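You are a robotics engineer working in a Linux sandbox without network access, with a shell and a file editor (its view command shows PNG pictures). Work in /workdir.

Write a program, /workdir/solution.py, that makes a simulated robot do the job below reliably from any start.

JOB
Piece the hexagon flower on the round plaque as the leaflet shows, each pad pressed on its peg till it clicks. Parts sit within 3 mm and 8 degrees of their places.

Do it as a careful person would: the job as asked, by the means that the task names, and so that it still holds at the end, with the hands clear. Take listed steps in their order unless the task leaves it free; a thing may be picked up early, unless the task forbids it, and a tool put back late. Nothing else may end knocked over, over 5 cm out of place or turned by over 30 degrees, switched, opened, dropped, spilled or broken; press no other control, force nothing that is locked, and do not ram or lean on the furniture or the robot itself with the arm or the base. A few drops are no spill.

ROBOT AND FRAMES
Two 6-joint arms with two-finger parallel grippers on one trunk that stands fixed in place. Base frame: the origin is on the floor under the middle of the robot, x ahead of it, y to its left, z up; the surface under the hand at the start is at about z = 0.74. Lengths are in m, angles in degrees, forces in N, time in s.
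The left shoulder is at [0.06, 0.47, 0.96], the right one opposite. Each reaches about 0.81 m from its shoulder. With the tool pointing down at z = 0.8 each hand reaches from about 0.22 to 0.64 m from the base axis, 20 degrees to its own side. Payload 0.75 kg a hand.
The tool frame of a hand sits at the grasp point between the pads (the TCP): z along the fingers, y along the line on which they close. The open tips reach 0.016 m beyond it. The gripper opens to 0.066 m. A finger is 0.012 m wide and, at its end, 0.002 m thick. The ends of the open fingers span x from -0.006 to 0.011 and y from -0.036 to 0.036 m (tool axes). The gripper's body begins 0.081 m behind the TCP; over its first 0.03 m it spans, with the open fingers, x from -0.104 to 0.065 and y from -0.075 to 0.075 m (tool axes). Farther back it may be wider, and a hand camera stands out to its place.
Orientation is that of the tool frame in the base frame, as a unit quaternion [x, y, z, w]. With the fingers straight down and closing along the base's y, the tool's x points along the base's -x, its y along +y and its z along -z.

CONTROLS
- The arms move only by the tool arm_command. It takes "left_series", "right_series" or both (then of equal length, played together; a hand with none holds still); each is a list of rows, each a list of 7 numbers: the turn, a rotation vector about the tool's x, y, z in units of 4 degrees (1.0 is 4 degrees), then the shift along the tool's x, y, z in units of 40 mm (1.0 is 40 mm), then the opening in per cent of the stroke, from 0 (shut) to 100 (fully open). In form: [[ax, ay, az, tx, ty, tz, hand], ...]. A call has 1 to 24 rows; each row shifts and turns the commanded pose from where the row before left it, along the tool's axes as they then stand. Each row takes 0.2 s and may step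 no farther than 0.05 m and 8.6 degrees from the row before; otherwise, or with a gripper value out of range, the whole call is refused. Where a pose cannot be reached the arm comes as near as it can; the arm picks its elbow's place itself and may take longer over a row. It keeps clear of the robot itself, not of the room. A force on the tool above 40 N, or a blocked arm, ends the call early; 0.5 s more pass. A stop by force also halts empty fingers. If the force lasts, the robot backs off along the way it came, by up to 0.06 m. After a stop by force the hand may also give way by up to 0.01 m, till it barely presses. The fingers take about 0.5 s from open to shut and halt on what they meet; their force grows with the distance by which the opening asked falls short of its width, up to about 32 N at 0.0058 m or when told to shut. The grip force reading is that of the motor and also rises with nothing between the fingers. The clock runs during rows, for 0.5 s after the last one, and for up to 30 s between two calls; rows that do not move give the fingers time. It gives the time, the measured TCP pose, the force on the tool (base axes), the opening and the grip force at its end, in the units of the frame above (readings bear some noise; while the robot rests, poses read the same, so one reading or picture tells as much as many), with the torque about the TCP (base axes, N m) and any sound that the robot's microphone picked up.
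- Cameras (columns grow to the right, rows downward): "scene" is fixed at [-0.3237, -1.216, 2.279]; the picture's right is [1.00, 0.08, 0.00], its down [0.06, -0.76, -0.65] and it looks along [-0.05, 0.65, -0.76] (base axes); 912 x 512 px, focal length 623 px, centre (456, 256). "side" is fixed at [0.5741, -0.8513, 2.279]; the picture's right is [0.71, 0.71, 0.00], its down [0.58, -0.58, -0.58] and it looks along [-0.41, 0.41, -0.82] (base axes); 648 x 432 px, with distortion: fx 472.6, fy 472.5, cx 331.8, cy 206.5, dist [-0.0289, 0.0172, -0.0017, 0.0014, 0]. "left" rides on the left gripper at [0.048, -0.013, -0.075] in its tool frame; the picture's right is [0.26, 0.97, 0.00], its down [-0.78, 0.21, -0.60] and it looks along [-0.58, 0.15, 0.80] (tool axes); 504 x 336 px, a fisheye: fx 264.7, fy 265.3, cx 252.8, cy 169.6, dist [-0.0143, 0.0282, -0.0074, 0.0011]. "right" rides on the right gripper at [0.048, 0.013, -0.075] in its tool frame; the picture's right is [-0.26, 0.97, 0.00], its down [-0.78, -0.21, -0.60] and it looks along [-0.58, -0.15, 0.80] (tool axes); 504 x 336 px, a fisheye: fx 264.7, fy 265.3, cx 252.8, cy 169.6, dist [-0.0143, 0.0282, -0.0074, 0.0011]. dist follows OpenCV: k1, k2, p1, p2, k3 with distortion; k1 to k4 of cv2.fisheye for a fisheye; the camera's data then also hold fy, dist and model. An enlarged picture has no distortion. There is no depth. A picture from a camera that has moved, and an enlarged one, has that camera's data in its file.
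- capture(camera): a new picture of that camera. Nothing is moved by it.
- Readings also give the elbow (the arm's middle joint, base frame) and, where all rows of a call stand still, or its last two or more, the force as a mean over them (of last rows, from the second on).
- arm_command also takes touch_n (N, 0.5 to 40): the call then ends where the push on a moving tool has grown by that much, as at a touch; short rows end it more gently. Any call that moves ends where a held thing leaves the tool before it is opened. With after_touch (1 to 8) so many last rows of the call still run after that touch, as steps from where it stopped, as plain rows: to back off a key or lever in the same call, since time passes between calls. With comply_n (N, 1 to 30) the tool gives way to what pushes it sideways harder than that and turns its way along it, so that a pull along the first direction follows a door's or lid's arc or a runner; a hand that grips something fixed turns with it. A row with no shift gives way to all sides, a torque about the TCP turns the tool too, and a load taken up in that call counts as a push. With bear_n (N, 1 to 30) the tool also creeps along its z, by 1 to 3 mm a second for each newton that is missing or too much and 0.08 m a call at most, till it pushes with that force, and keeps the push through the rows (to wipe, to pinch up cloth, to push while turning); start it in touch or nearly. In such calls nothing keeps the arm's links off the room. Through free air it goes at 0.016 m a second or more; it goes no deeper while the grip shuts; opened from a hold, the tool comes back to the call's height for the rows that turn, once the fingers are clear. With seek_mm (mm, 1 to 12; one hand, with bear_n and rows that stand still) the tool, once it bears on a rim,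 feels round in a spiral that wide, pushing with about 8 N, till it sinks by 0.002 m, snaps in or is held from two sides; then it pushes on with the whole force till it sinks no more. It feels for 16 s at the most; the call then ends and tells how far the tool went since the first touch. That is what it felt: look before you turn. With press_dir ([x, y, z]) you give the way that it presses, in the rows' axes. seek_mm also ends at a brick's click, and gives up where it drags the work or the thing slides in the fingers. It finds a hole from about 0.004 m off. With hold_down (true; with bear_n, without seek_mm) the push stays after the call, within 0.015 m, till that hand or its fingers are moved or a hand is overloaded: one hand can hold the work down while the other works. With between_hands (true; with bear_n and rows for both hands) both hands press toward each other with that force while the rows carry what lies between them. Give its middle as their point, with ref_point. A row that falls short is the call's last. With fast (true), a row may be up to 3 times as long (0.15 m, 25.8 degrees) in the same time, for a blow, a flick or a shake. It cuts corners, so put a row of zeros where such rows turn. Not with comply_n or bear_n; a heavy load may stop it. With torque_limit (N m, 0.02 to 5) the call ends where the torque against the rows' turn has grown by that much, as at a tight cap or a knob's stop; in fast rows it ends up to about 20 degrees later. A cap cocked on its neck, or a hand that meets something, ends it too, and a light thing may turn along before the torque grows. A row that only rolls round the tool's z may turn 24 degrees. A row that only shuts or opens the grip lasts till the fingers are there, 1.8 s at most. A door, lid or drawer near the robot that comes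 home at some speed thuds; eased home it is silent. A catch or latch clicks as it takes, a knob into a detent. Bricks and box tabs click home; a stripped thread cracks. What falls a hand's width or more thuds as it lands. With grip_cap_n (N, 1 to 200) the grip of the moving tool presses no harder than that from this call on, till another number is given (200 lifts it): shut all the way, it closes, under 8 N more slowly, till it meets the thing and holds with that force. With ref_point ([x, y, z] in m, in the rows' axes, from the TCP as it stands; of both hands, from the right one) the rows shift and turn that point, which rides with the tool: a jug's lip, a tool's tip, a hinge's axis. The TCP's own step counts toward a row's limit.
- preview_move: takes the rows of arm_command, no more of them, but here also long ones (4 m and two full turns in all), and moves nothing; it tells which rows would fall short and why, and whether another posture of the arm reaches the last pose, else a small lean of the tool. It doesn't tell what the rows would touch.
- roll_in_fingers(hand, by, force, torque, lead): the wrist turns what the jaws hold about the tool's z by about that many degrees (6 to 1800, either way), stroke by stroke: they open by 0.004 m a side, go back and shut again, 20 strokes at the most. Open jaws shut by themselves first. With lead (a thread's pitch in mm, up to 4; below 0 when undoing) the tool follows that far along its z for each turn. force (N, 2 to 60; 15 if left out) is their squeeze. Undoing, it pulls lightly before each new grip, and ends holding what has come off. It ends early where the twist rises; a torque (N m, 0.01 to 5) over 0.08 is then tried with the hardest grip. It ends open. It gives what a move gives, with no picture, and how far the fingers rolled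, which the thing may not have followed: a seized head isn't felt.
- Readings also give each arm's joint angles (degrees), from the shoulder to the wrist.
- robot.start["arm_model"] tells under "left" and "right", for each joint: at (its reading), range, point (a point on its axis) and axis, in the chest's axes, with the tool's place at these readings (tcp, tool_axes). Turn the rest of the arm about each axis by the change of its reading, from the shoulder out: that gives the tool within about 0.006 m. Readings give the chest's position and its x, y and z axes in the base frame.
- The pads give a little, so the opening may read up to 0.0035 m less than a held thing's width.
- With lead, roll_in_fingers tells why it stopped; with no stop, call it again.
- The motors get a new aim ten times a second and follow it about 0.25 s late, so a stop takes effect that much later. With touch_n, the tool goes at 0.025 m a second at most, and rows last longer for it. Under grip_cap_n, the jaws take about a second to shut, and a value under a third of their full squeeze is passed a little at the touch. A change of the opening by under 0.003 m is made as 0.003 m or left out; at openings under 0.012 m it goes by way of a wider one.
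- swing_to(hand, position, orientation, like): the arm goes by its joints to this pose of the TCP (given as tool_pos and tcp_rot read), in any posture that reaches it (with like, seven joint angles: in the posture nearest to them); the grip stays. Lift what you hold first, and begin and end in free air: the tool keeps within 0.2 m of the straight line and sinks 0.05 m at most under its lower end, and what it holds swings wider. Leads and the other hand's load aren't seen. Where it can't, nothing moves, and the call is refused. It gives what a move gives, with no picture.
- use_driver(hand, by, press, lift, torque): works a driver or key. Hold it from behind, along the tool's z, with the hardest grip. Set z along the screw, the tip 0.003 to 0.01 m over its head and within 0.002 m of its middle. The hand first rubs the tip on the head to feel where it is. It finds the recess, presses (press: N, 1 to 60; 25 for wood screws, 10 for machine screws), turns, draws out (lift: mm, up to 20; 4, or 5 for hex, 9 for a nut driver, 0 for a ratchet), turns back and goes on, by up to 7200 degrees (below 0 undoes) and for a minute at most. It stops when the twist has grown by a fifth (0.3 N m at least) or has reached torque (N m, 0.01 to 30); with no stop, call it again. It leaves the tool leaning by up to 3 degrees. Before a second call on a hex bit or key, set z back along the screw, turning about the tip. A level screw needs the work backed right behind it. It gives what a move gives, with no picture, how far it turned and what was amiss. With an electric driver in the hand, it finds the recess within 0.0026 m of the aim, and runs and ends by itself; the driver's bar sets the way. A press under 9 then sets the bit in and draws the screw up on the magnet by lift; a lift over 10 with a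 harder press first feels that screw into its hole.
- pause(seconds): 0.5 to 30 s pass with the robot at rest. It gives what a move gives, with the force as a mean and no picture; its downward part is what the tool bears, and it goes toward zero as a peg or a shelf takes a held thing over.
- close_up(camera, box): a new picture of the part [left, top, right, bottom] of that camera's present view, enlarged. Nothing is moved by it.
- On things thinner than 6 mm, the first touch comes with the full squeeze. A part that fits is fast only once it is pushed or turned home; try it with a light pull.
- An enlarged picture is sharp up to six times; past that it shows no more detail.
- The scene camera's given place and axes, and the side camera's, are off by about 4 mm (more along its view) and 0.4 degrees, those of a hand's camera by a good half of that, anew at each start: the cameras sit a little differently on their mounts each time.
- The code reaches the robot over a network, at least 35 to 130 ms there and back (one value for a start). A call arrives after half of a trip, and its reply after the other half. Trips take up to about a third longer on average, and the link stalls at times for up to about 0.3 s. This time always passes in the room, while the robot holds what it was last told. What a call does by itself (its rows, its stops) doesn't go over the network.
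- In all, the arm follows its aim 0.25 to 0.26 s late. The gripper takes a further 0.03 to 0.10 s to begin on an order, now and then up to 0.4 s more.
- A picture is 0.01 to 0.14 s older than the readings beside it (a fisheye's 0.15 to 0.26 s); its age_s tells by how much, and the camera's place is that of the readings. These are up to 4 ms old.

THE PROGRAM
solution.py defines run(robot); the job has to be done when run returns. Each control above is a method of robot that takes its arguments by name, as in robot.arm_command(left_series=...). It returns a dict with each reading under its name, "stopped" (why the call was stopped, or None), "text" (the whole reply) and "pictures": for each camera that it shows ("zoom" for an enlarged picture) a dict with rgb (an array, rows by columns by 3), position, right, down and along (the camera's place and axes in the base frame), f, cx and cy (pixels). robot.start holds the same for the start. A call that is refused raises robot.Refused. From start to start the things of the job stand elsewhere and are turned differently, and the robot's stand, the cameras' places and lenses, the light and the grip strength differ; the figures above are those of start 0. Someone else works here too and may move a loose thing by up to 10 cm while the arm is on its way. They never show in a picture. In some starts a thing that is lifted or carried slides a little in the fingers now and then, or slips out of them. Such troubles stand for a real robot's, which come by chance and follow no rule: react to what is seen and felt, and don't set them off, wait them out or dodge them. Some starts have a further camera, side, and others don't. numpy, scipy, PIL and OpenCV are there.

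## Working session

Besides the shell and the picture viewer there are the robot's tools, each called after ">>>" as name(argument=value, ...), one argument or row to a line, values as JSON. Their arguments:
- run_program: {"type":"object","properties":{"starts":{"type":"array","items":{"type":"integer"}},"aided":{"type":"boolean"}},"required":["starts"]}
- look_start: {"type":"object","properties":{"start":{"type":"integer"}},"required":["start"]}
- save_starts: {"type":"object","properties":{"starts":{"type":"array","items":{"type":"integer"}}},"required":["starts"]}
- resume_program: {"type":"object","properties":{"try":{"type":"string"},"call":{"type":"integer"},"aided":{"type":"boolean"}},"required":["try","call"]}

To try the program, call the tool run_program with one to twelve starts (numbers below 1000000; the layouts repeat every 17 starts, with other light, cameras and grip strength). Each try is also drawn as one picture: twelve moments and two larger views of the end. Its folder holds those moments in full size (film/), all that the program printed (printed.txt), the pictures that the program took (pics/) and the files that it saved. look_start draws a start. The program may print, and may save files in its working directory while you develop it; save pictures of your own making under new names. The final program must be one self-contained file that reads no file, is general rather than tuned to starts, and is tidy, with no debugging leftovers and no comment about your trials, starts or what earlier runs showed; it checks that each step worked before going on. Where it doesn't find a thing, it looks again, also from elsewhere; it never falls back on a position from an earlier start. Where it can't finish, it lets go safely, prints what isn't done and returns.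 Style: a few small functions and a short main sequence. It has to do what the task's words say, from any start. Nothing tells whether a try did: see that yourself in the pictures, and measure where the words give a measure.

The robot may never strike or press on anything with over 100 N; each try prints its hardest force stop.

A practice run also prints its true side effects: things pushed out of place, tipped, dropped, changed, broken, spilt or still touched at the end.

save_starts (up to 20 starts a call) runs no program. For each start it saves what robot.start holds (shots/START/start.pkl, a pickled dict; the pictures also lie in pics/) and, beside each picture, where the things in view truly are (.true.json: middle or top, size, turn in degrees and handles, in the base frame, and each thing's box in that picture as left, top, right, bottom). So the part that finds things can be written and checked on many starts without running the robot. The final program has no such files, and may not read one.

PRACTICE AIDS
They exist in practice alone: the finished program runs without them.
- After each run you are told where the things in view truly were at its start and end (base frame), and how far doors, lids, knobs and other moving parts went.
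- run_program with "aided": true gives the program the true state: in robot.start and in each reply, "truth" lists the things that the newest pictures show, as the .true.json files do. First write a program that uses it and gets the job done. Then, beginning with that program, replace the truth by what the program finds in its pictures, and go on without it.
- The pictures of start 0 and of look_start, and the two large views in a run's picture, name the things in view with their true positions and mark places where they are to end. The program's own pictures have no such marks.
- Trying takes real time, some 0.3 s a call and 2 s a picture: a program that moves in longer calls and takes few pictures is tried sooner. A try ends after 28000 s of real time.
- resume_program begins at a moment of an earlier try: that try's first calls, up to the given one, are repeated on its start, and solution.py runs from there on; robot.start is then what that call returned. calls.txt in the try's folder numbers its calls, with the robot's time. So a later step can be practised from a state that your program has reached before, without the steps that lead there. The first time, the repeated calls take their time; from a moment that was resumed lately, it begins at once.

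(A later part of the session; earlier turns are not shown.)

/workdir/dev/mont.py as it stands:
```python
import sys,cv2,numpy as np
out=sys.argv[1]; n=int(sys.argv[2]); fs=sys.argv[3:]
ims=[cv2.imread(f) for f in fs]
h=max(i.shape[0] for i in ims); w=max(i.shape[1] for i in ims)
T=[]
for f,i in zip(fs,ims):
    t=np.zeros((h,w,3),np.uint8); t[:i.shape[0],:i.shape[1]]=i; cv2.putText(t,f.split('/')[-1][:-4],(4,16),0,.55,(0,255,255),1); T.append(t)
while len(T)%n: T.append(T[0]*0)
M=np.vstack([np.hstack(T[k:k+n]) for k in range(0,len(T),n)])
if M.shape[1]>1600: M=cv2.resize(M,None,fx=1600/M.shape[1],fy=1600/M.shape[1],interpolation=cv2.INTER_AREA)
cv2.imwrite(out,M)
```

```bash
cd /workdir; cat src/4_arm.py
```

```text
# ---------------------------------------------------------------- the arms

UPPER_ARM, FOREARM, WRIST = 0.306, 0.3, 0.2
STIFFNESS = np.radians([43, 265, 227, 10, 37, 10.4])  # of each joint, in N m per degree
FINGER = np.array([(-0.0046, 0.033, 0), (-0.002, 0.033, 0.016), (0.0078, 0.033, 0.016),
                   (0.0078, 0.035, 0.016), (0.0104, 0.044, 0)])  # the outline of an open finger's end
TIP, WORK = np.array([0.003, 0, 0.016]), np.array([0.003, 0, 0.022])  # between the fingertips, and in a held pad
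OPEN, AJAR, SHUT = 100, 55, 0


class Mishap(Exception):
    """A step did not work."""


def tool(place, yaw=0, tilt=0):
    """A tool pose with the fingers down; with tilt they point somewhat towards the direction yaw."""
    return pose((0, 0, yaw), place) @ pose((0, 180 - tilt, 0))


def drawn_back(T, height):
    """The tool pose T, drawn back along its fingers until it has risen by height."""
    return T @ pose(place=(0, 0, height / T[2, 2]))


def fit_mount(view):
    """The camera's true pose on the hand, from where it shows the open fingers; view.camera is in tool axes."""
    level = blur(shade(view.rgb), 0.8)

    def contrast(shifts):
        total = 0
        for side, (a, b) in product((1, -1), ((0, 1), (1, 2), (3, 4))):
            edge = np.linspace(FINGER[a], FINGER[b], 12)[1:-1] * [1, side, 1]
            uv = view.pixels(np.eye(4), edge - shifts[:, None])
            along = uv[:, -1:] - uv[:, :1]
            out = 1.2 * side * along[..., ::-1] * [1, -1] / norm(along, axis=2, keepdims=True)
            off, on = (ndimage.map_coordinates(level, [u[..., 1], u[..., 0]], order=1) for u in (uv + out, uv - out))
            total += np.tanh(2 * (off - on)).mean(1)
        return total

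    shift, grid = np.zeros(3), np.mgrid[-9:10, -9:10, -9:10].reshape(3, -1).T
    for step in (0.001, 0.0002):
        shift = shift + step * grid[contrast(shift + step * grid).argmax()]
    return pose(place=shift) @ view.camera


def camera_pose(picture):
    T = pose(place=picture['position'])
    T[:3, :3] = Rotation.from_matrix(np.c_[picture['right'], picture['down'], picture['along']]).as_matrix()
    return T


class Arm:
    """The geometry of one arm."""

    def __init__(self, model, chest):
        self.rest, self.points, self.axes = (np.delete(model[key], 2, axis=0) for key in ('at', 'point', 'axis'))
        self.points, self.axes = self.points + chest, self.axes / norm(self.axes, axis=1, keepdims=True)
        self.shoulder = self.points[1]
        self.tool = pose(place=np.add(model['tcp'], chest))
        self.tool[:3, :3] = Rotation.from_matrix(np.transpose(model['tool_axes'])).as_matrix()

    def forward(self, joints):
        """The tool's pose at these joint angles, and the Jacobian."""
        T, axes, points = np.eye(4), [], []
        for axis, point, angle in zip(self.axes, self.points, joints - self.rest):
            axes.append(T[:3, :3] @ axis)
            points.append(carry(T, point))
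            T = T @ pose(axis * angle, point) @ pose(place=-point)
        T = T @ self.tool
        return T, np.r_[np.cross(axes, T[:3, 3] - points).T, np.transpose(axes)]

    def bearing(self, place):
        return np.degrees(np.arctan2(*(place - self.shoulder)[1::-1]))

    def awkwardness(self, T):
        """A cost for each tool pose in T: low in easy postures, infinite out of reach or near a wrist flip."""
        across, fingers = T[..., :3, 1], T[..., :3, 2]
        wrist = T[..., :3, 3] - WRIST * fingers - self.shoulder
        far, flat = norm(wrist, axis=-1), norm(wrist[..., :2], axis=-1)
        out = wrist * [1, 1, 0] / flat[..., None]
        side = np.cross([0, 0, 1], out)
        crook = np.arccos(((FOREARM ** 2 + far ** 2 - UPPER_ARM ** 2) / (2 * FOREARM * far)).clip(-1, 1))
        rise = np.arctan2(wrist[..., 2], flat)
        pitch, stoop = (rise - crook)[..., None], 79 - np.degrees(rise + crook)
        forearm = out * np.cos(pitch) + [0, 0, 1] * np.sin(pitch)
        hinge = np.cross(forearm, fingers)
        bend = np.degrees(np.arccos((forearm * fingers).sum(-1).clip(-1, 1)))
        hinge /= norm(hinge, axis=-1, keepdims=True) + 1e-9
        twist, roll = (np.degrees(np.arccos((hinge * axis).sum(-1).clip(-1, 1))) for axis in (side, across))
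        tilt = np.degrees(np.arccos(-fingers[..., 2].clip(-1, 1)))
        cost = (((stoop - 51) / 5.5).clip(0) ** 2 + ((28 - bend) / 10).clip(0) ** 2
                + (twist / 50) ** 2 + (roll / 130) ** 2 + (tilt / 22) ** 2)
        possible = (stoop < 69) & (far < 0.6) & (flat > 0.11) & (bend > 9) & (twist < 70) & (roll < 130) & (tilt < 44)
        return np.where(possible, cost, np.inf)


class Hand:
    """Moves one arm and looks through its camera.

    The tool points a few degrees off its reading; `skew` keeps that, as the camera shows it.
    """

    def __init__(self, robot, side):
        self.robot, self.side = robot, side
        self.arm = Arm(robot.start['arm_model'][side], robot.start['chest position'])
        self.take(robot.start)
        self.aim, self.skew, self.grip, self.clicked = self.read, np.eye(4), OPEN, False
        picture = robot.start['pictures'][side]
        self.mount = fit_mount(View(picture, inv(self.read) @ camera_pose(picture)))

    def take(self, reply):
        turn = Rotation.from_quat(reply[self.side + '_tcp_rot']).as_rotvec(degrees=True)
        self.read = pose(turn, reply[self.side + '_tool_pos'])
        self.joints = np.delete(reply[self.side + '_joint angles'], 2)
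        self.holding = 0.011 < reply[self.side + '_grip_width'] < 0.021

    @property
    def at(self):
        return self.read @ self.skew

    def send(self, aims, step=0.04, rest=0):
        """Leads the commanded pose through the aims, then rests for some rows. False if the arm was stopped."""
        rows = []
        for T in aims:
            way = gap(self.aim, T)
            count = int(max(norm(way[:3]) / step, np.degrees(norm(way[3:])) / 8)) + 1
            shift, turn = way[:3] / count, np.degrees(way[3:]) / count
            for _ in range(count):
                axes = self.aim[:3, :3]
                rows.append([*turn @ axes / 4, *shift @ axes / 0.04, self.grip])
                self.aim = self.aim @ pose(turn @ axes, shift @ axes)
        rows = np.array(rows + rest * [6 * [0] + [self.grip]], float).tolist()
        for first in range(0, len(rows), 24):
            reply = self.robot.arm_command(**{self.side + '_series': rows[first:first + 24]})
            self.take(reply)
            self.clicked |= 'snap' in reply['text'] or 'click' in reply['text']
            if reply['stopped']:
                self.aim = self.read
                return False
        return True

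    def travel(self, T, step=0.04):
        """Goes to T in a line, turning with the arm and keeping its distance from the shoulder."""
        ends, shoulder = np.array([self.aim, T @ inv(self.skew)]), self.arm.shoulder
        twists = Rotation.from_matrix([(pose((0, 0, -self.arm.bearing(E[:3, 3]))) @ E)[:3, :3] for E in ends])
        nearest = min(0.5, *norm(ends[:, :2, 3] - shoulder[:2], axis=1))
        count, aims = int(norm(ends[1, :3, 3] - ends[0, :3, 3]) / (0.9 * step)) + 1, []
        for share in np.arange(1, count + 1) / count:
            place = ends[0, :3, 3] + share * (ends[1, :3, 3] - ends[0, :3, 3]) - shoulder
            place[:2] *= max(1, nearest / norm(place[:2]))
            twist = Slerp([0, 1], twists)(share).as_rotvec(degrees=True)
            aims.append(pose((0, 0, self.arm.bearing(place + shoulder)), place + shoulder) @ pose(twist))
        if not self.send(aims, step):
            raise Mishap(f'the {self.side} arm was stopped on its way')

    def miss(self, T):
        """The shift of the work and the turn (radians) that would bring the tool to T."""
        return np.r_[carry(T, WORK) - carry(self.at, WORK), gap(self.at, T)[3:]]

    def steer(self, T, drop, by_wrist):
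        """A short move towards T, down by drop at most. The big joints stick, so the wrist is finer sideways."""
        miss, work = self.miss(T), carry(self.at, WORK)
        miss[2] = np.clip(miss[2], -drop, 0)
        if by_wrist:
            x, y, z = work - carry(self.read, (0, 0, -WRIST))
            miss[3:5] = (miss[5] * x - miss[1]) / z, (miss[5] * y + miss[0]) / z
        return self.send([pose(np.degrees(miss[3:]), work + miss[:3]) @ pose(place=-work) @ self.aim], step=0.01)

    def settle(self, T, within):
        """Comes down to T through free air. False if the tool stays well off it."""
        for slack in (1, 1, 1, 1.3, 1.6, 2, 2.5):
            miss = self.miss(T)
            off, tilt, turn = norm(miss[:2]), np.degrees(norm(miss[3:5])), np.degrees(abs(miss[5]))
            if max(off / within, -miss[2] / (2 * within), tilt / 2, turn) < slack:
                return True
            if not self.steer(T, 0.03, off < 0.004 and tilt < 2):
                break
        return False

    def lower(self, T):
        """Goes straight down in short steps. True if it gets to T, False if something bears the tool before that."""
        stalls = 0
        while self.miss(T)[2] < -0.0033:
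            height = self.at[2, 3]
            if stalls == 3 or not self.steer(T, 0.0035, True):
                return False
            stalls = stalls + 1 if height - self.at[2, 3] < 0.0012 else 0
        return True

    def pushing(self, aim, force):
        """The aim, moved so that the soft joints press the fingertips straight down with this force."""
        now, J = self.arm.forward(self.joints)
        torques = J.T @ np.r_[0, 0, -force, np.cross(self.at[:3, :3] @ TIP, [0, 0, -force])]
        return self.arm.forward(self.joints + torques / STIFFNESS)[0] @ inv(now) @ aim

    def set_grip(self, grip):
        self.grip = grip
        self.send([], rest=3)

    def look(self):
        self.send([], rest=1)
        return View(self.robot.capture(camera=self.side)['pictures'][self.side], self.at @ self.mount)

    def level(self, view, up):
        """Corrects the skew, and the view, by a direction seen in it that truly is upright. Gives the correction."""
        pivot = self.at[:3, 3]
        fix = pose(np.degrees(np.cross(up / norm(up), [0, 0, 1])), pivot) @ pose(place=-pivot)
        self.skew, view.camera = inv(self.read) @ fix @ self.at, fix @ view.camera
        return fix
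```

```bash
cd /workdir; cat src/5_job.py; cat dev/dbg.py
```

```text
# ---------------------------------------------------------------- the job

# The ways to hold a knob, in the pad's frame. A tilted hand reaches farther.
GRASPS = np.array([[tool((0, 0, 0.002 + 0.005 * abs(np.sin(np.radians(tilt)))), yaw, tilt) @ pose(place=-TIP)
                    for yaw in range(0, 360, 15)] for tilt in (-10, 0, 8, 15, 21, 26, 31, 36)])
FRONT = np.array([-0.104, 0, -0.095, 1])  # the part of the hand that stands out farthest, in tool axes
BACK = np.array([(0.065, 0, -0.08, 1), (0.03, 0.075, -0.08, 1), (0.03, -0.075, -0.08, 1)])
TRUNK_FRONT = 0.17
LOOK_HEIGHT = 0.07
RELAY_COST = 4
SURVEYS = [(0.35, 0.98, 8), (0.27, 0.95, 16), (0.38, 0.93, 0), (0.3, 0.91, 11)]  # radius, height, first bearing

Move = namedtuple('Move', 'cost hand pad grasp site spot')


class Job:
    """What is known of the things, and the steps that are done with them."""

    def __init__(self, robot):
        self.hands = [Hand(robot, side) for side in ('left', 'right')]
        self.hand = None  # the hand that is out over the table
        self.held = None  # the pad in that hand, with its pose in tool axes
        self.plaque, self.plaques = None, {}  # its pose, and where each hand last saw it
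        self.filled = {}  # how each seated pad is turned, by its site
        self.pads, self.spots = [], []  # loose pads, and flat places that pads have left
        self.leaflet = np.inf  # the foot of the leaflet's stand lies no nearer than this x
        self.unsure, self.surveys, self.mishaps = True, 0, 0

    def next_sites(self):
        """The empty sites of the leaflet's present step."""
        empty = [site for site in range(len(SITES)) if site not in self.filled]
        return [site for site in empty if COLOURS[site] == COLOURS[empty[0]]]

    def next_pads(self):
        return [pad for pad in self.pads if pad.colour == COLOURS[self.next_sites()[0]]]

    def on_plaque(self, T):
        return apart(T, self.plaque) < PLAQUE_RADIUS + 0.015

    def park(self, hand):
        hand.send([raised(hand.aim, max(0, 0.9 - hand.aim[2, 3]))])
        hand.travel(tool(hand.arm.shoulder * [1, 0.95, 1] + [0.26, 0, 0.02]))

    def use(self, hand):
        if self.hand not in (None, hand):
            self.park(self.hand)
        self.hand, self.plaque = hand, self.plaques.get(hand, self.plaque)

    # ---- finding things

    def survey(self):
        """Looks over the whole table with both hands, each time from other places."""
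        far, height, first = SURVEYS[self.surveys % len(SURVEYS)]
        self.surveys += 1
        sights = []
        for hand in sorted(self.hands, key=lambda hand: hand is not self.hand):
            self.use(hand)
            hand.grip = OPEN
            for radius, bearing in [(0.24, first - 8)] + [(far, bearing) for bearing in range(first, -76, -16)]:
                turned = pose((0, 0, bearing * np.sign(hand.arm.shoulder[1])), hand.arm.shoulder * [1, 1, 0])
                hand.travel(turned @ tool((radius, 0, height), 0, -25))
                view, middle = hand.look(), turned @ pose(place=(radius + 0.1, 0, PAD_TOP))
                pads = find_pads(view, middle, 0.28)
                if len(pads) > 2:
                    fix = hand.level(view, np.median([pad.pose[:3, 2] for pad in pads], axis=0))
                    pads = [pad._replace(pose=fix @ pad.pose) for pad in pads]
                sights.append((view, pads, *find_plaque(view, middle, pads, self.filled)))
        *_, support, plaque = max(sights, key=lambda sight: sight[2])
        if support < 45:
            raise Mishap('the plaque was not found')
        self.plaque, self.plaques = plaque, {}
        self.leaflet = min(self.leaflet, plaque[0, 3] + PLAQUE_RADIUS + 0.04)
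        self.pads = [pad for pad in self.pads if not self.on_plaque(pad.pose)]
        loose = [pad for view, pads, *_ in sights for pad in self.loose_pads(view, pads)]
        for pad in sorted(loose, key=lambda pad: pad.score):
            self.note(pad)
        self.unsure = False

    def loose_pads(self, view, pads):
        """Those of the pads in a picture that are not seated on the plaque."""
        pads = [pad for pad in pads if pad.score > 23 or lean(pad.pose) < 7 and abs(pad.pose[2, 3] - PAD_TOP) < 0.015]
        beside = [pad for pad in pads if not self.on_plaque(pad.pose)]
        plaque = None if len(beside) == len(pads) else locate_plaque(view, self.plaque, self.filled)
        if plaque is None:
            return beside
        seated = [(COLOURS[site], plaque @ seat(site)) for site in self.filled]
        return beside + [pad for pad in pads if self.on_plaque(pad.pose) and pad.score > 20
                         and all(view.beside(pad.pose, S) > 0.018 for colour, S in seated if colour == pad.colour)]

    def note(self, pad):
        self.forget(pad)
        self.pads.append(pad)
        self.spots = [spot for spot in self.spots if apart(spot, pad.pose) > 0.06]

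    def forget(self, pad):
        self.pads = [other for other in self.pads if apart(other.pose, pad.pose) > 0.042 or other.colour != pad.colour]

    def look_at_pad(self, known):
        """Finds the pad again from close by."""
        view = self.hand.look()
        pads = find_pads(view, known.pose, 0.05)
        pads = self.loose_pads(view, [pad for pad in pads if pad.colour == known.colour and apart(pad.pose, known.pose) < 0.035])
        self.forget(known)
        if not pads:
            self.unsure = True
            raise Mishap(f'a {known.colour} pad is not where it was')
        T = pads[0].pose
        T = T @ pose((0, 0, 180 * round(heading(inv(T) @ known.pose) / 180)))
        if lean(known.pose) < 5 and lean(T) < 7:
            T = self.hand.level(view, T[:3, 2]) @ T
        self.note(known._replace(pose=T))
        if abs(heading(inv(T) @ known.pose)) > 20:
            raise Mishap(f'a {known.colour} pad has turned')
        return known._replace(pose=T)

    def sees_plaque(self, view):
        plaque = locate_plaque(view, self.plaque, self.filled)
        if plaque is None or lean(plaque) > 14:
            return False
        self.plaque = self.plaques[self.hand] = self.hand.level(view, plaque[:3, 2]) @ plaque
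        return True

    def hover(self, goal):
        """Finds the plaque again from above the goal, else from higher up. Gives the view that shows it."""
        for height in (LOOK_HEIGHT, 0.13):
            self.hand.travel(drawn_back(goal, height))
            view = self.hand.look()
            if self.sees_plaque(view):
                return view
        self.unsure = True
        raise Mishap('the plaque is not where it was')

    def look_at_held(self, view):
        """Measures how the pad lies in the fingers now."""
        hand, colour = self.hand, self.held.colour
        for swings in ((0,), (-24, -12, 12, 24)):
            planes = [hand.at @ pose((0, swing, 0), (0, 0, 0.008)) @ pose(place=(0, 0, -0.008)) @ self.held.pose for swing in swings]
            guesses = [(0, planes[0])] + [guess for T in planes for guess in match_dots(view, T, colour, 8, 3, turn=30)]
            pad = best_pad(view, guesses, colour, 6)
            if hand.holding and pad and pad.score > 10 and abs((inv(hand.at) @ pad.pose)[1, 3]) < 0.003:
                self.held = pad._replace(pose=inv(hand.at) @ pad.pose)
                return
        raise Mishap(f'the {colour} pad is not well in the fingers')

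    # ---- planning

    def costs(self, hand, tools, site=None):
        """How ill these tool poses suit the hand, the room around it and, at a site, its camera's view of the plaque."""
        front, back = tools @ FRONT, (tools @ BACK.T)[..., 0, :].min(-1)
        cost = (hand.arm.awkwardness(tools) + ((TRUNK_FRONT - back) / 0.015).clip(0) ** 2
                + ((front[..., 0] - self.leaflet - 0.5 * (front[..., 2] - PAD_TOP)) / 0.015).clip(0) ** 2)
        if site is not None:
            outward = self.plaque[:3, :3] @ SITES[site] / norm(SITES[-1])
            cost += 2 * (tools[..., :3, 0] @ outward + 0.2).clip(0) ** 2
        return cost

    def best_move(self, pad, site=None, spot=None):
        """The best hand and grasp to bring the pad to a site or a spot. After mishaps, chance has a say in it."""
        goal, moves = spot if site is None else self.plaque @ seat(site), []
        for hand in self.hands:
            put = self.costs(hand, goal @ GRASPS, site).reshape(len(GRASPS), 6, -1).min(1)
            cost = self.costs(hand, pad.pose @ GRASPS) + np.tile(put, 6) + self.mishaps * np.random.rand(*GRASPS.shape[:2])
            moves.append(Move(cost.min(), hand, pad, GRASPS.reshape(-1, 4, 4)[cost.argmin()], site, spot))
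        return min(moves, key=lambda move: move.cost)

    def plan(self):
        """Shares the pads out among the sites, by way of a spot where need be, and gives the move to begin with."""
        pads, sites = self.next_pads(), self.next_sites()
        onward = [[self.best_move(Pad(spot, None, 0), site).cost for spot in self.spots] for site in sites]
        moves = []
        for pad in pads:
            relays = [self.best_move(pad, spot=spot) for spot in self.spots]
            moves.append([min([self.best_move(pad, site)]
                              + [move._replace(cost=move.cost + RELAY_COST + cost) for move, cost in zip(relays, costs)],
                              key=lambda move: move.cost) for site, costs in zip(sites, onward)])
        costs = np.reshape([[min(move.cost, 100) for move in row] for row in moves], (len(pads), len(sites)))
        chosen = [moves[i][j] for i, j in zip(*linear_sum_assignment(costs)) if costs[i, j] < 100]
        if not chosen:
            self.unsure = True
            raise Mishap(f'no {COLOURS[sites[0]]} pad can be brought to its peg')
        return min(chosen, key=lambda move: move.cost - 100 * self.on_plaque(move.pad.pose))

    def easiest_turn(self, goal, site=None):
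        """By how many sixths of a turn the held pad is best turned at the goal, and what that costs."""
        tools = np.array([goal @ pose((0, 0, 60 * sixths)) @ inv(self.held.pose) for sixths in range(6)])
        costs = self.costs(self.hand, tools, site)
        return int(costs.argmin()), costs.min()

    # ---- handling pads

    def take(self, hand, pad, grasp):
        self.use(hand)
        hand.grip = AJAR
        hand.travel(drawn_back(pad.pose @ grasp, LOOK_HEIGHT))
        pad = self.look_at_pad(pad)
        hand.travel(raised(pad.pose @ grasp, 0.04), step=0.02)
        hand.settle(raised(pad.pose @ grasp, 0.026), 0.002)
        pad = self.look_at_pad(pad)
        goal = pad.pose @ grasp
        if not (hand.settle(raised(goal, 0.017), 0.0015) and hand.lower(goal) and hand.settle(goal, 0.001)):
            raise Mishap(f'the {hand.side} hand does not get to the knob')
        hand.set_grip(SHUT)
        if not hand.holding:
            raise Mishap('the fingers missed the knob')
        self.forget(pad)
        self.held = pad._replace(pose=inv(grasp))
        if lean(pad.pose) < 3 and not self.on_plaque(pad.pose):
            self.spots.append(pad.pose)
        hand.send([raised(hand.aim, LOOK_HEIGHT)], step=0.02)

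    def let_go(self):
        self.hand.set_grip(AJAR)
        self.held = None
        self.hand.send([raised(self.hand.aim, 0.035)], step=0.02)

    def set_down(self, spot):
        """Lays the held pad on a spot, after a look at whether that is still free."""
        hand = self.hand
        goal = spot @ pose((0, 0, 60 * self.easiest_turn(spot)[0])) @ inv(self.held.pose)
        hand.travel(drawn_back(goal, LOOK_HEIGHT))
        pads = [pad for pad in find_pads(hand.look(), spot, 0.08) if pad.pose[2, 3] < spot[2, 3] + 0.02]
        if any(apart(pad.pose, spot) < 0.055 for pad in pads) or self.on_plaque(spot):
            self.spots = [other for other in self.spots if other is not spot]
            raise Mishap('the spot for the pad is not free')
        hand.travel(raised(goal, 0.045), step=0.02)
        hand.settle(raised(goal, 0.025), 0.002)
        hand.lower(raised(goal, -0.03))
        self.note(self.held._replace(pose=hand.at @ self.held.pose))
        self.let_go()

    def press(self, goal):
        """Lowers the held pad between its neighbours onto the peg and presses ever harder. True once it clicks."""
        hand = self.hand
        hand.clicked = False
        if hand.settle(raised(goal, 0.016), 0.001) and hand.lower(goal):
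            aim = hand.aim
            for force in (8, 15, 21, 26, 31, 35):
                if hand.clicked or not hand.send([hand.pushing(aim, force)], step=0.008):
                    break
            hand.send([aim], step=0.015)
        return hand.clicked

    def put_on_peg(self, site):
        hand, sixths = self.hand, self.easiest_turn(self.plaque @ seat(site), site)[0]

        def goal():
            return self.plaque @ seat(site, sixths) @ inv(self.held.pose)

        for _ in range(6):
            self.look_at_held(self.hover(goal()))
            if self.costs(hand, goal()) == np.inf:
                raise Mishap('the peg is out of reach')
            hand.travel(raised(goal(), 0.04), step=0.02)
            hand.settle(raised(goal(), 0.022), 0.002)
            view = hand.look()
            if self.sees_plaque(view):
                self.look_at_held(view)
                if apart(hand.at, goal()) < 0.007 and self.press(goal()):
                    return self.confirm(site, sixths, goal())
            hand.send([raised(hand.aim, 0.04)], step=0.02)
        raise Mishap('the pad does not click')

    def confirm(self, site, sixths, goal):
        """Lets go of the pad that has clicked, and checks by sight that it sits in its place."""
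        self.let_go()
        self.filled[site] = sixths
        for height in (0, 0.03):
            view = self.hover(drawn_back(goal, height))
            pad = refine_pad(view, self.plaque @ seat(site, sixths), COLOURS[site], 10)
            if pad and norm(gap(pad.pose, self.plaque @ seat(site))[:3]) < 0.003:
                return
        del self.filled[site]
        self.unsure = True
        raise Mishap('the pad does not sit on its peg')

    def recover(self):
        """Gets the working hand empty and up, laying down what it holds."""
        hand = self.hand
        for _ in range(3):
            try:
                hand.send([raised(hand.aim, max(0, 0.85 - hand.aim[2, 3]))], step=0.02, rest=2)
                if self.held and hand.holding and self.spots:
                    self.set_down(min(self.spots, key=lambda spot: self.easiest_turn(spot)[1]))
                    hand.send([raised(hand.aim, 0.04)])
                break
            except Mishap as mishap:
                print(mishap)
        self.unsure |= self.held is not None
        self.held = None
        hand.set_grip(AJAR)

    def step(self):
        if self.unsure or not self.next_pads():
            self.survey()
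        move = self.plan()
        self.take(move.hand, move.pad, move.grasp)
        if move.site is None:
            self.set_down(move.spot)
            self.hand.send([raised(self.hand.aim, 0.04)])
        else:
            self.put_on_peg(move.site)
            self.mishaps = 0


def run(robot):
    job = Job(robot)
    for hand in job.hands:
        job.park(hand)
    while job.next_sites() and job.mishaps < 8:
        try:
            job.step()
        except Mishap as mishap:
            print(mishap)
            job.mishaps += 1
            job.recover()
    job.use(None)
    missing = [COLOURS[site] for site in range(len(SITES)) if site not in job.filled]
    print(f'Not done, still to be pressed on: {", ".join(missing)}' if missing else 'All pads are clicked home.')


# ======== development instrumentation (not part of the final program)
import pickle, time, sys, traceback
np.set_printoptions(precision=1, suppress=True, linewidth=220)
LOG = open('log.txt', 'w'); N = [0]; J = [None]; T0 = time.time(); STAT = dict(press=0, fail=0, stops=0, relays=0); LASTV = [None]
def log(*a): print(*a, file=LOG, flush=True)
def desc(T): return '%s%s' % ((T[:3, 3] * 1e3).round(1), np.r_[np.degrees(T[:2, 2]), heading(T)].round(1))
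def wrap(cls, name, after=None, before=None):
    f = getattr(cls, name)
    def g(self, *a, **k):
        if before: before(self, *a, **k)
        r = f(self, *a, **k)
        if after: after(self, r, *a, **k)
        return r
    setattr(cls, name, g)
def _take(h, r, reply):
    h.reply = reply
    extra = [l for l in reply.get('text', '').split('\n') if l.startswith(('heard', 'stopped', 'row', 'left:', 'right:')) or 'short' in l]
    if extra and 'pictures' in reply and not reply['pictures']: log('      !!', reply['clock'], extra, 'F', reply[h.side + '_contact_force'])
    if reply.get('stopped'): STAT['stops'] += 1
wrap(Hand, 'take', _take)
def _look(h, v):
    N[0] += 1; j = J[0]; LASTV[0] = v
    pic = {k: x for k, x in v.lens.items() if k != 'rgb'}
    ok, png = cv2.imencode('.png', v.lens['rgb'][..., ::-1]); open('%03d.png' % N[0], 'wb').write(png.tobytes())
    pickle.dump(dict(pic=pic, cam=v.camera, at=h.at, plaque=j.plaque, filled=dict(j.filled), held=j.held and tuple(j.held), pads=[tuple(p) for p in j.pads]), open('%03d.pkl' % N[0], 'wb'))
    log('  look %03d' % N[0], h.side, 't=%.0f real=%.0f' % (h.reply['clock'], time.time() - T0), 'q', h.joints.round(0), 'skew', Rotation.from_matrix(h.skew[:3, :3]).as_rotvec(degrees=True))
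wrap(Hand, 'look', _look)
wrap(Job, '__init__', lambda j, r, robot: J.__setitem__(0, j))
wrap(Job, 'survey', lambda j, r: log('SURVEY plaque', desc(j.plaque), len(j.pads), 'pads', *['\n     %s %.0f %s' % (p.colour, p.score, desc(p.pose)) for p in sorted(j.pads, key=lambda p: p.colour)]))
def _plan(j, m):
    STAT['relays'] += m.site is None
    log('PLAN', m.hand.side, m.pad.colour, desc(m.pad.pose), 'tilt %.0f' % lean(m.grasp), 'cost %.1f' % m.cost, 'site', m.site, '' if m.site is not None else desc(m.spot))
wrap(Job, 'plan', _plan)
wrap(Job, 'loose_pads', lambda j, r, v, p: setattr(j, 'lastscore', r[0].score if r else 0))
wrap(Job, 'look_at_pad', lambda j, r, k: log('    pad %.0f' % j.lastscore, desc(r.pose), 'moved', gap(k.pose, r.pose)[:3] * 1e3))
def _plq0(j, v): j.was = j.plaque
wrap(Job, 'sees_plaque', lambda j, r, v: log('    plaque', desc(j.plaque), 'moved', gap(j.was, j.plaque)[:3] * 1e3, 'support', STAT.get('sup'), '' if r else 'UNSEEN'), _plq0)
def _held0(j, v): j.washeld = j.held.pose
wrap(Job, 'look_at_held', lambda j, r, v: log('    held %.0f' % j.held.score, desc(j.held.pose), 'change', desc(inv(j.washeld) @ j.held.pose)), _held0)
_sp = settle_plaque
def settle_plaque(*a):
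    r = _sp(*a); STAT['sup'] = int(r[0]); return r
def _steer0(h, *a): h.nudges = getattr(h, 'nudges', 0) + 1; h.trace = getattr(h, 'trace', [])
wrap(Hand, 'steer', lambda h, r, T, drop, w: h.trace.append('%s%.1f,%.1f' % ('' if w else 'F', norm(h.miss(T)[:2]) * 1e3, -h.miss(T)[2] * 1e3)), _steer0)
def _settle0(h, *a, **k): h.nudges = 0; h.trace = []
wrap(Hand, 'settle', lambda h, r, T, *a, **k: log('      settle n=%d' % h.nudges, -h.miss(T)[:3] * 1e3, '%.1f deg' % np.degrees(norm(h.miss(T)[3:])), '' if r else 'UNSETTLED ' + ' '.join(h.trace)), _settle0)
wrap(Hand, 'lower', lambda h, r, T: log('      lower', r, *h.trace), _settle0)
GOAL = [None]
wrap(Hand, 'pushing', None, lambda h, aim, force: log('      before %d N: off' % force, -h.miss(GOAL[0])[:3] * 1e3, 'F', h.reply[h.side + '_contact_force']))
def _press(j, r, goal):
    STAT['press'] += 1; STAT['fail'] += not r; log('    PRESS', r, 'off', -j.hand.miss(goal)[:3] * 1e3)
wrap(Job, 'press', _press, lambda j, goal: GOAL.__setitem__(0, goal))
def _confirm(j, r, site, sixths, goal):
    pad = refine_pad(LASTV[0], j.plaque @ seat(site, sixths), COLOURS[site], 10)
    log('    SEATED', site, desc(inv(j.plaque @ seat(site, sixths)) @ pad.pose))
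wrap(Job, 'confirm', _confirm)
wrap(Job, 'recover', None, lambda j: log('RECOVER', repr(sys.exc_info()[1]), 'pic', N[0], 'width', j.hand.reply[j.hand.side + '_grip_width']))
_run = run
def run(robot):
    try: _run(robot)
    except Exception: log(traceback.format_exc()); print(traceback.format_exc()[-400:])
    print(STAT, 'pics', N[0], 'real %.0f' % (time.time() - T0))
```

```bash
cd /workdir; ls runs; for s in 1 4 11 16; do echo == $s; grep -n -E "RECOVER|SURVEY" runs/011_start$s/log.txt | head -20; done
```

```text
002_start0
003_start0
004_start1
004_start13
004_start15
004_start6
005_start2
006_start2
007_start2
008_start2
009_start1
009_start13
009_start3
009_start6
010_start13
011_start1
011_start10
011_start11
011_start13
011_start16
011_start4
== 1
15:SURVEY plaque [378.8 165.4 762.4][ 0.4  0.2 28.4] 18 pads 
409:SURVEY plaque [373.9 163.8 761.3][ 0.2 -0.4 28.3] 6 pads 
416:RECOVER Mishap('no white pad can be brought to its peg') pic 101 width 0.066
429:SURVEY plaque [373.2 160.2 762.3][-0.1  0.1 28.1] 6 pads 
436:RECOVER Mishap('no white pad can be brought to its peg') pic 113 width 0.0656
451:SURVEY plaque [374.1 159.6 762.4][ 0.   0.3 28.2] 6 pads 
458:RECOVER Mishap('no white pad can be brought to its peg') pic 127 width 0.066
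473:SURVEY plaque [373.3 162.5 762.3][-0.1 -0.2 28.2] 6 pads 
480:RECOVER Mishap('no white pad can be brought to its peg') pic 141 width 0.0656
495:SURVEY plaque [373.1 160.6 762.7][ 0.3  0.4 28.1] 6 pads 
502:RECOVER Mishap('no white pad can be brought to its peg') pic 155 width 0.066
515:SURVEY plaque [371.6 160.  761.7][ 0.3  0.2 28.1] 6 pads 
522:RECOVER Mishap('no white pad can be brought to its peg') pic 167 width 0.0656
537:SURVEY plaque [373.5 163.7 761.9][ 0.2 -0.3 28.3] 6 pads 
544:RECOVER Mishap('no white pad can be brought to its peg') pic 181 width 0.066
559:SURVEY plaque [372.4 162.2 762.1][ 0.1 -0.3 28.2] 6 pads 
566:RECOVER Mishap('no white pad can be brought to its peg') pic 195 width 0.0656
== 4
15:SURVEY plaque [422.2  28.5 766.6][ 0.2 -0.1 22.3] 18 pads 
163:RECOVER Mishap('a red pad is not where it was') pic 40 width 0.036
178:SURVEY plaque [418.5  30.2 766.6][ 0.  -0.4 22.8] 14 pads 
452:SURVEY plaque [418.2  32.9 765.5][ 0.  -0.3 22.8] 6 pads 
459:RECOVER Mishap('no white pad can be brought to its peg') pic 115 width 0.066
474:SURVEY plaque [415.7  31.9 763.5][ 0.3 -0.8 23.1] 6 pads 
481:RECOVER Mishap('no white pad can be brought to its peg') pic 129 width 0.0657
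496:SURVEY plaque [419.   30.5 766.8][-0.1  0.1 22.9] 6 pads 
503:RECOVER Mishap('no white pad can be brought to its peg') pic 143 width 0.066
518:SURVEY plaque [415.8  31.  762.4][ 0.7 -1.  22.8] 6 pads 
525:RECOVER Mishap('no white pad can be brought to its peg') pic 157 width 0.0657
538:SURVEY plaque [418.1  33.3 764.7][-0.1 -0.5 22.8] 6 pads 
545:RECOVER Mishap('no white pad can be brought to its peg') pic 169 width 0.066
560:SURVEY plaque [415.3  31.4 763. ][ 0.5 -0.7 23. ] 6 pads 
567:RECOVER Mishap('no white pad can be brought to its peg') pic 183 width 0.0657
582:SURVEY plaque [419.2  32.3 765.7][-0.1 -0.4 22.9] 6 pads 
589:RECOVER Mishap('no white pad can be brought to its peg') pic 197 width 0.066
604:SURVEY plaque [412.5  31.3 761.8][ 0.7 -0.6 23. ] 6 pads 
611:RECOVER Mishap('no white pad can be brought to its peg') pic 211 width 0.0657
== 11
15:SURVEY plaque [475.2  59.6 762.3][ 0.   0.6 10.3] 18 pads 
282:RECOVER Mishap('the plaque is not where it was') pic 64 width 0.0155
300:SURVEY plaque [470.1  57.5 762. ][-0.1  0.2 10.1] 10 pads 
343:RECOVER Mishap('a white pad is not where it was') pic 86 width 0.0366
361:SURVEY plaque [467.2  57.6 759.7][-0.1 -0.5 10.4] 9 pads 
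373:RECOVER Mishap('the right arm was stopped on its way') pic 98 width 0.0366
463:SURVEY plaque [467.5  57.3 758.8][ 0.3 -0.4 10.6] 6 pads 
470:RECOVER Mishap('no white pad can be brought to its peg') pic 127 width 0.0657
485:SURVEY plaque [468.7  56.5 760.5][-0.2 -0.2 11. ] 6 pads 
492:RECOVER Mishap('no white pad can be brought to its peg') pic 141 width 0.0657
507:SURVEY plaque [465.9  56.9 758.3][ 0.8 -0.2 10.8] 6 pads 
514:RECOVER Mishap('no white pad can be brought to its peg') pic 155 width 0.0657
527:SURVEY plaque [467.8  56.4 760.8][-0.3 -0.2 10.8] 6 pads 
534:RECOVER Mishap('no white pad can be brought to its peg') pic 167 width 0.0657
549:SURVEY plaque [466.9  60.9 756.7][ 0.4 -1.  10.5] 6 pads 
556:RECOVER Mishap('no white pad can be brought to its peg') pic 181 width 0.0657
571:SURVEY plaque [469.7  56.2 761.4][-0.5 -0.1 11. ] 6 pads 
578:RECOVER Mishap('no white pad can be brought to its peg') pic 195 width 0.0657
593:SURVEY plaque [469.4  60.6 758.6][-0.1 -0.9 10.7] 6 pads 
600:RECOVER Mishap('no white pad can be brought to its peg') pic 209 width 0.0657
== 16
15:RECOVER Mishap('the plaque was not found') pic 14 width 0.066
30:RECOVER Mishap('the plaque was not found') pic 28 width 0.066
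43:SURVEY plaque [450.   22.1 761.6][ 0.3  0.4 24.6] 18 pads 
358:RECOVER Mishap('a white pad is not where it was') pic 98 width 0.0364
373:RECOVER Mishap('the plaque was not found') pic 112 width 0.066
388:SURVEY plaque [452.5  24.6 759.5][ 0.2 -0.1 26. ] 7 pads 
436:RECOVER Mishap('the plaque was not found') pic 145 width 0.066
449:SURVEY plaque [452.1  23.8 761.8][-0.2  0.4 25.8] 6 pads 
456:RECOVER Mishap('no white pad can be brought to its peg') pic 157 width 0.066
471:SURVEY plaque [445.4  25.3 760. ][ 0.1 -0.1 25.1] 6 pads 
478:RECOVER Mishap('no white pad can be brought to its peg') pic 171 width 0.066
493:SURVEY plaque [451.6  23.6 759.5][ 0.5  0.  26.1] 6 pads 
500:RECOVER Mishap('no white pad can be brought to its peg') pic 185 width 0.066
515:SURVEY plaque [447.5  24.6 757.6][ 0.4 -0.4 25.2] 6 pads 
522:RECOVER Mishap('no white pad can be brought to its peg') pic 199 width 0.066
535:SURVEY plaque [451.3  25.3 760. ][ 0.2 -0.1 25.9] 6 pads 
542:RECOVER Mishap('no white pad can be brought to its peg') pic 211 width 0.066
557:SURVEY plaque [444.7  25.9 758.5][ 0.6 -0.2 25.1] 6 pads 
564:RECOVER Mishap('no white pad can be brought to its peg') pic 225 width 0.066
579:SURVEY plaque [453.5  26.1 759.5][-0.  -0.6 26.1] 6 pads 
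```

```bash
cd /workdir; cat dev/off.py dev/ov.py; sed -n 1,60p runs/011_start1/log.txt
```

```text
"""offline helpers: load(run, n) -> view, state"""
import pickle, glob, re, sys, cv2, numpy as np
src = ''.join(open(f).read() for f in sorted(glob.glob('/workdir/src/[1-5]_*.py')))
exec(src)
np.set_printoptions(precision=2, suppress=True, linewidth=220)
def rundir(run): return sorted(glob.glob('/workdir/runs/%s*' % run))[0]
def load(run, n):
    d = rundir(run)
    s = pickle.load(open('%s/%03d.pkl' % (d, n), 'rb'))
    pic = dict(s['pic'], rgb=cv2.imread('%s/%03d.png' % (d, n))[..., ::-1])
    return View(pic, s['cam']), s
def looks(run, key):
    """numbers of the looks whose next log line starts with key"""
    L = open(rundir(run) + '/log.txt').read().split('\n')
    return [int(a.split()[1]) for a, b in zip(L, L[1:]) if a.startswith('  look') and re.match(key, b.strip())]
def desc(T): return '%s%s' % ((T[:3, 3] * 1e3).round(1), np.r_[np.degrees(T[:2, 2]), heading(T)].round(1))
"""ov.py run n...: overlay of the plaque estimate (after locate) on looks"""
exec(open('/workdir/dev/off.py').read())
tiles = []
for n in sys.argv[2:]:
    v, s = load(sys.argv[1], int(n)); T = locate_plaque(v, s['plaque'], s['filled'])
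    im = cv2.resize(v.lens['rgb'][..., ::-1], None, fx=1.5, fy=1.5, interpolation=cv2.INTER_CUBIC)
    ring = np.array([(np.cos(a), np.sin(a), 0) for a in np.arange(96) * np.pi / 48]) * PLAQUE_RADIUS - [0, 0, PEG_HEIGHT]
    for P, col in ((s['plaque'], (255, 100, 0)), (T, (0, 255, 255))):
        if P is not None:
            for u in v.pixels(P, np.r_[ring, SITES]): cv2.circle(im, tuple((8 * ((u + .5) * 1.5 - .5)).astype(int).tolist()), 12, col, -1, cv2.LINE_AA, 3)
    for u in v.pixels(np.eye(4), find_rim(v, s['plaque'], 0.02)): cv2.circle(im, tuple((8 * ((u + .5) * 1.5 - .5)).astype(int).tolist()), 20, (255, 0, 255), 1, cv2.LINE_AA, 3)
    cv2.putText(im, n + (' FAIL' if T is None else ''), (3, 18), 0, .6, (0, 255, 255), 2); tiles.append(im)
while len(tiles) % 2: tiles.append(0 * tiles[0])
cv2.imwrite('/workdir/v/a.png', np.vstack([np.hstack(tiles[i:i + 2]) for i in range(0, len(tiles), 2)]))
  look 001 left t=8 real=6 q [  0.  -4. 114.   0.  95.   0.] skew [0. 0. 0.]
  look 002 left t=14 real=14 q [ -8.  17.  87.   0. 102.   0.] skew [ 0.5 -1.   0.2]
  look 003 left t=18 real=21 q [  8.  17.  86.  -0. 103.   0.] skew [ 0.4 -1.5  0.2]
  look 004 left t=27 real=41 q [ 24.  17.  86.  -0. 103.   0.] skew [ 0.  -1.7  0. ]
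  look 005 left t=35 real=60 q [ 40.  18.  86.  -0. 103.   0.] skew [ 0.  -1.5  0. ]
  look 006 left t=43 real=81 q [ 56.  18.  86.  -1. 103.   0.] skew [ 0.3 -1.5  0.1]
  look 007 left t=52 real=104 q [ 72.  18.  86.  -1. 103.   1.] skew [ 0.4 -1.6  0.2]
  look 008 right t=64 real=122 q [ -0.  -4. 114.   1.  94.  -1.] skew [0. 0. 0.]
  look 009 right t=68 real=129 q [ -8.  16.  88.   1. 101.  -1.] skew [0. 0. 0.]
  look 010 right t=74 real=139 q [  7.  17.  88.   1. 101.  -1.] skew [0. 0. 0.]
  look 011 right t=82 real=161 q [ 23.  17.  87.   1. 102.  -1.] skew [0. 0. 0.]
  look 012 right t=87 real=172 q [ 41.  17.  86.  -2. 103.   2.] skew [-3.4 -1.8 -1.7]
  look 013 right t=94 real=184 q [ 58.  18.  86.  -3. 104.   2.] skew [-4.1 -2.9 -2. ]
  look 014 right t=102 real=207 q [ 74.  18.  86.  -3. 104.   2.] skew [-3.7 -2.8 -1.8]
SURVEY plaque [378.8 165.4 762.4][ 0.4  0.2 28.4] 18 pads 
     green 32 [ 362.1 -151.7  762.6][ 1.   0.  -0.6] 
     green 33 [444.1 366.4 763.8][ 1.1 -1.   2.7] 
     green 33 [252.7 534.3 760. ][-0.2 -0.6 81. ] 
     green 34 [ 267.4 -199.7  761.5][ 1.7 -1.8 41.5] 
     green 35 [284.4 430.5 762.3][-0.  -1.4  2.8] 
     green 35 [366.1 364.8 761.2][-1.   0.1  2.6] 
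     red 27 [366.8 -78.8 760.2][ 0.1  0.5 -1.1] 
     red 28 [ 438.8 -152.9  762.8][ 0.6  0.6 -1. ] 
     red 30 [276.2 -45.7 759.7][ -0.    0.1 -15.1] 
     red 33 [464.1 523.2 761.5][ 0.2 -0.3 56.5] 
     red 34 [480.  434.7 761.7][-0.6  0.4  4. ] 
     red 35 [360.9 506.3 761.2][2.2 1.2 2.8] 
     white 17 [ 527.  -242.5  757.3][ 0.  -1.  22.1] 
     white 24 [ 512.3 -104.5  764.5][-0.  -0.  83.6] 
     white 25 [ 351.5 -259.1  759. ][ -4.8  -0.6 -62.4] 
     white 27 [ 431.6 -229.6  759.3][-0.1  0.  -0.6] 
     white 33 [364.  436.3 762.4][1.4 1.5 2.8] 
     yellow 33 [289.  361.2 761. ][ 0.2 -0.7  2.6]
PLAN left yellow [289.  361.2 761. ][ 0.2 -0.7  2.6] tilt 0 cost 0.1 site 0 
  look 015 left t=113 real=225 q [ 26.  -2. 136.  -2.  47.   0.] skew [ 0.4 -1.6  0.2]
    pad 37 [288.5 361.8 759.7][-0.   0.   2.8] moved [-0.5  0.6 -1.3]
      settle n=1 [ 0.5  0.  -0.3] 0.1 deg 
  look 016 left t=116 real=228 q [ 26.   6. 140.  -1.  35.  -0.] skew [ 0.7 -1.1  0.2]
    pad 34 [289.2 362.4 759.9][ 0. -0.  3.] moved [0.7 0.6 0.2]
      settle n=1 [-0.4 -0.3  0.2] 0.5 deg 
      lower True 0.8,14.3 0.9,10.3 0.5,6.9 0.3,3.0
      settle n=3 [ 0.1  0.9 -0.4] 0.5 deg 
  look 017 left t=128 real=241 q [43. 26. 93. -0. 63. 11.] skew [ 0.7 -1.4  0.2]
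    plaque [378.5 164.4 760.4][ 0.   0.  28.4] moved [-0.2 -0.9 -2. ] support 55 
    held 16 [ 3.   0.1 16.9][ -0.3   1.5 150.8] change [0.  0.1 1.1][ 1.   1.1 -0.8]
      settle n=1 [ 0.2 -0.5 -1.3] 0.6 deg 
  look 018 left t=133 real=252 q [45. 32. 95. -2. 55. 16.] skew [ 0.4 -1.7  0.2]
    plaque [378.8 164.9 760.4][-0.  -0.  28.5] moved [0.3 0.5 0. ] support 39 
    held 16 [ 3.   0.1 16.9][ -0.6   1.3 150.7] change [-0.  0. -0.][ 0.1 -0.2  0.1]
      settle n=2 [ 0.2 -0.9 -2.9] 0.6 deg 
      lower True 0.4,11.2 0.5,8.4 0.4,5.0 0.5,4.4 0.6,3.9 0.5,0.8
      before 8 N: off [ 0.5 -0.3  0.8] F [-7.5, 7.3, 12.1]
      before 15 N: off [ 0.6 -0.2  0.8] F [-3.3, 2.6, 18.9]
      !! 144.2 ['heard: snap'] F [0.8, 1.9, 25.2]
    PRESS True off [-0.1  0.7 -0.4]
  look 019 left t=150 real=278 q [45. 28. 93. -3. 63. 16.] skew [ 0.8 -1.7  0.2]
    plaque [378.2 164.4 760.5][-0.   0.  28.4] moved [-0.6 -0.5  0. ] support 81 
    SEATED 0 [-0.  0. -0.][-0.3 -0.1  0.1]
PLAN left red [480.  434.7 761.7][-0.6  0.4  4. ] tilt 0 cost 0.1 site 1 
  look 020 left t=155 real=284 q [ 5. 24. 99. -0. 58. -6.] skew [ 0.7 -1.6  0.2]
```

```bash
cd /workdir; ls runs/011_start1 | grep -v -E '^[0-9]{3}\.' ; cat runs/011_start1/printed.txt | cut -c1-300 | head -30; ls shots; for s in 4 11 16; do grep -m1 -A19 SURVEY runs/011_start$s/log.txt | grep white; echo; done; grep -m1 -A19 SURVEY runs/009_start1/log.txt | grep white
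```

```text
calls.txt
film
film.png
log.txt
pics
printed.txt
solution.py
no white pad can be brought to its peg
no white pad can be brought to its peg
no white pad can be brought to its peg
no white pad can be brought to its peg
no white pad can be brought to its peg
no white pad can be brought to its peg
no white pad can be brought to its peg
no white pad can be brought to its peg
Not done, still to be pressed on: white, green, green, green, green, green, green
{'press': 14, 'fail': 2, 'stops': 0, 'relays': 3, 'sup': 113} pics 195 real 2180
0
1
10
11
12
13
14
15
16
2
3
4
5
6
7
8
9
     white 22 [ 505.9 -358.3  754. ][  0.    0.5 -28.8] 
     white 26 [ 545.7 -177.1  753.6][  0.   0. -21.] 
     white 26 [ 330.3 -359.3  757.6][ -0.9  -2.  -29.7] 
     white 30 [404.8 330.  765.5][-0.1  0.  -7.4] 
     white 32 [ 410.6 -324.8  754.7][-1.9 -1.   0.5] 

     white 21 [ 597.2 -322.8  759.5][ -0.1  -0.2 -42.6] 
     white 28 [ 547.8 -180.2  759.4][ 0.1 -0.5 60.8] 
     white 29 [ 335.4 -342.3  758.5][ 1.4  1.  25.8] 
     white 31 [ 430.5 -327.3  759.6][-2.   0.   1.7] 
     white 33 [427.9 332.4 758.8][-2.   0.7  2.7] 

     white 28 [ 511.3 -186.5  759.1][ 0.   0.3 -5.2] 
     white 31 [ 510.7 -351.7  760.3][  0.3   0.5 -41.5] 
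     white 33 [ 344.8 -321.2  759.9][ 0.8 -2.  -5. ] 
     white 35 [ 421.7 -326.3  761.7][ 0.   2.9 -4.8] 
     white 36 [416.9 331.6 759.1][-0.3 -1.9 -5.5] 

     white 20 [ 529.4 -244.1  756.5][ 0.1 -0.1 22.5] 
     white 20 [574.5 385.2 758.7][ 11.1   0.7 -92.8] 
     white 22 [ 514.7 -104.3  764.7][-0.9 -0.2 83.9] 
     white 29 [ 353.5 -259.6  760.4][  2.1   2.5 -62.5] 
     white 31 [ 440.9 -227.1  760.6][-0.8 -1.1 -0.5] 
     white 34 [362.9 433.8 761.2][-1.  -0.2  3. ] 
```

```bash
cd /workdir; python3 dev/mont.py v/a.png 3 runs/011_start1/{009,010,011,012,013,014}.png
```

```text
(no output)
```

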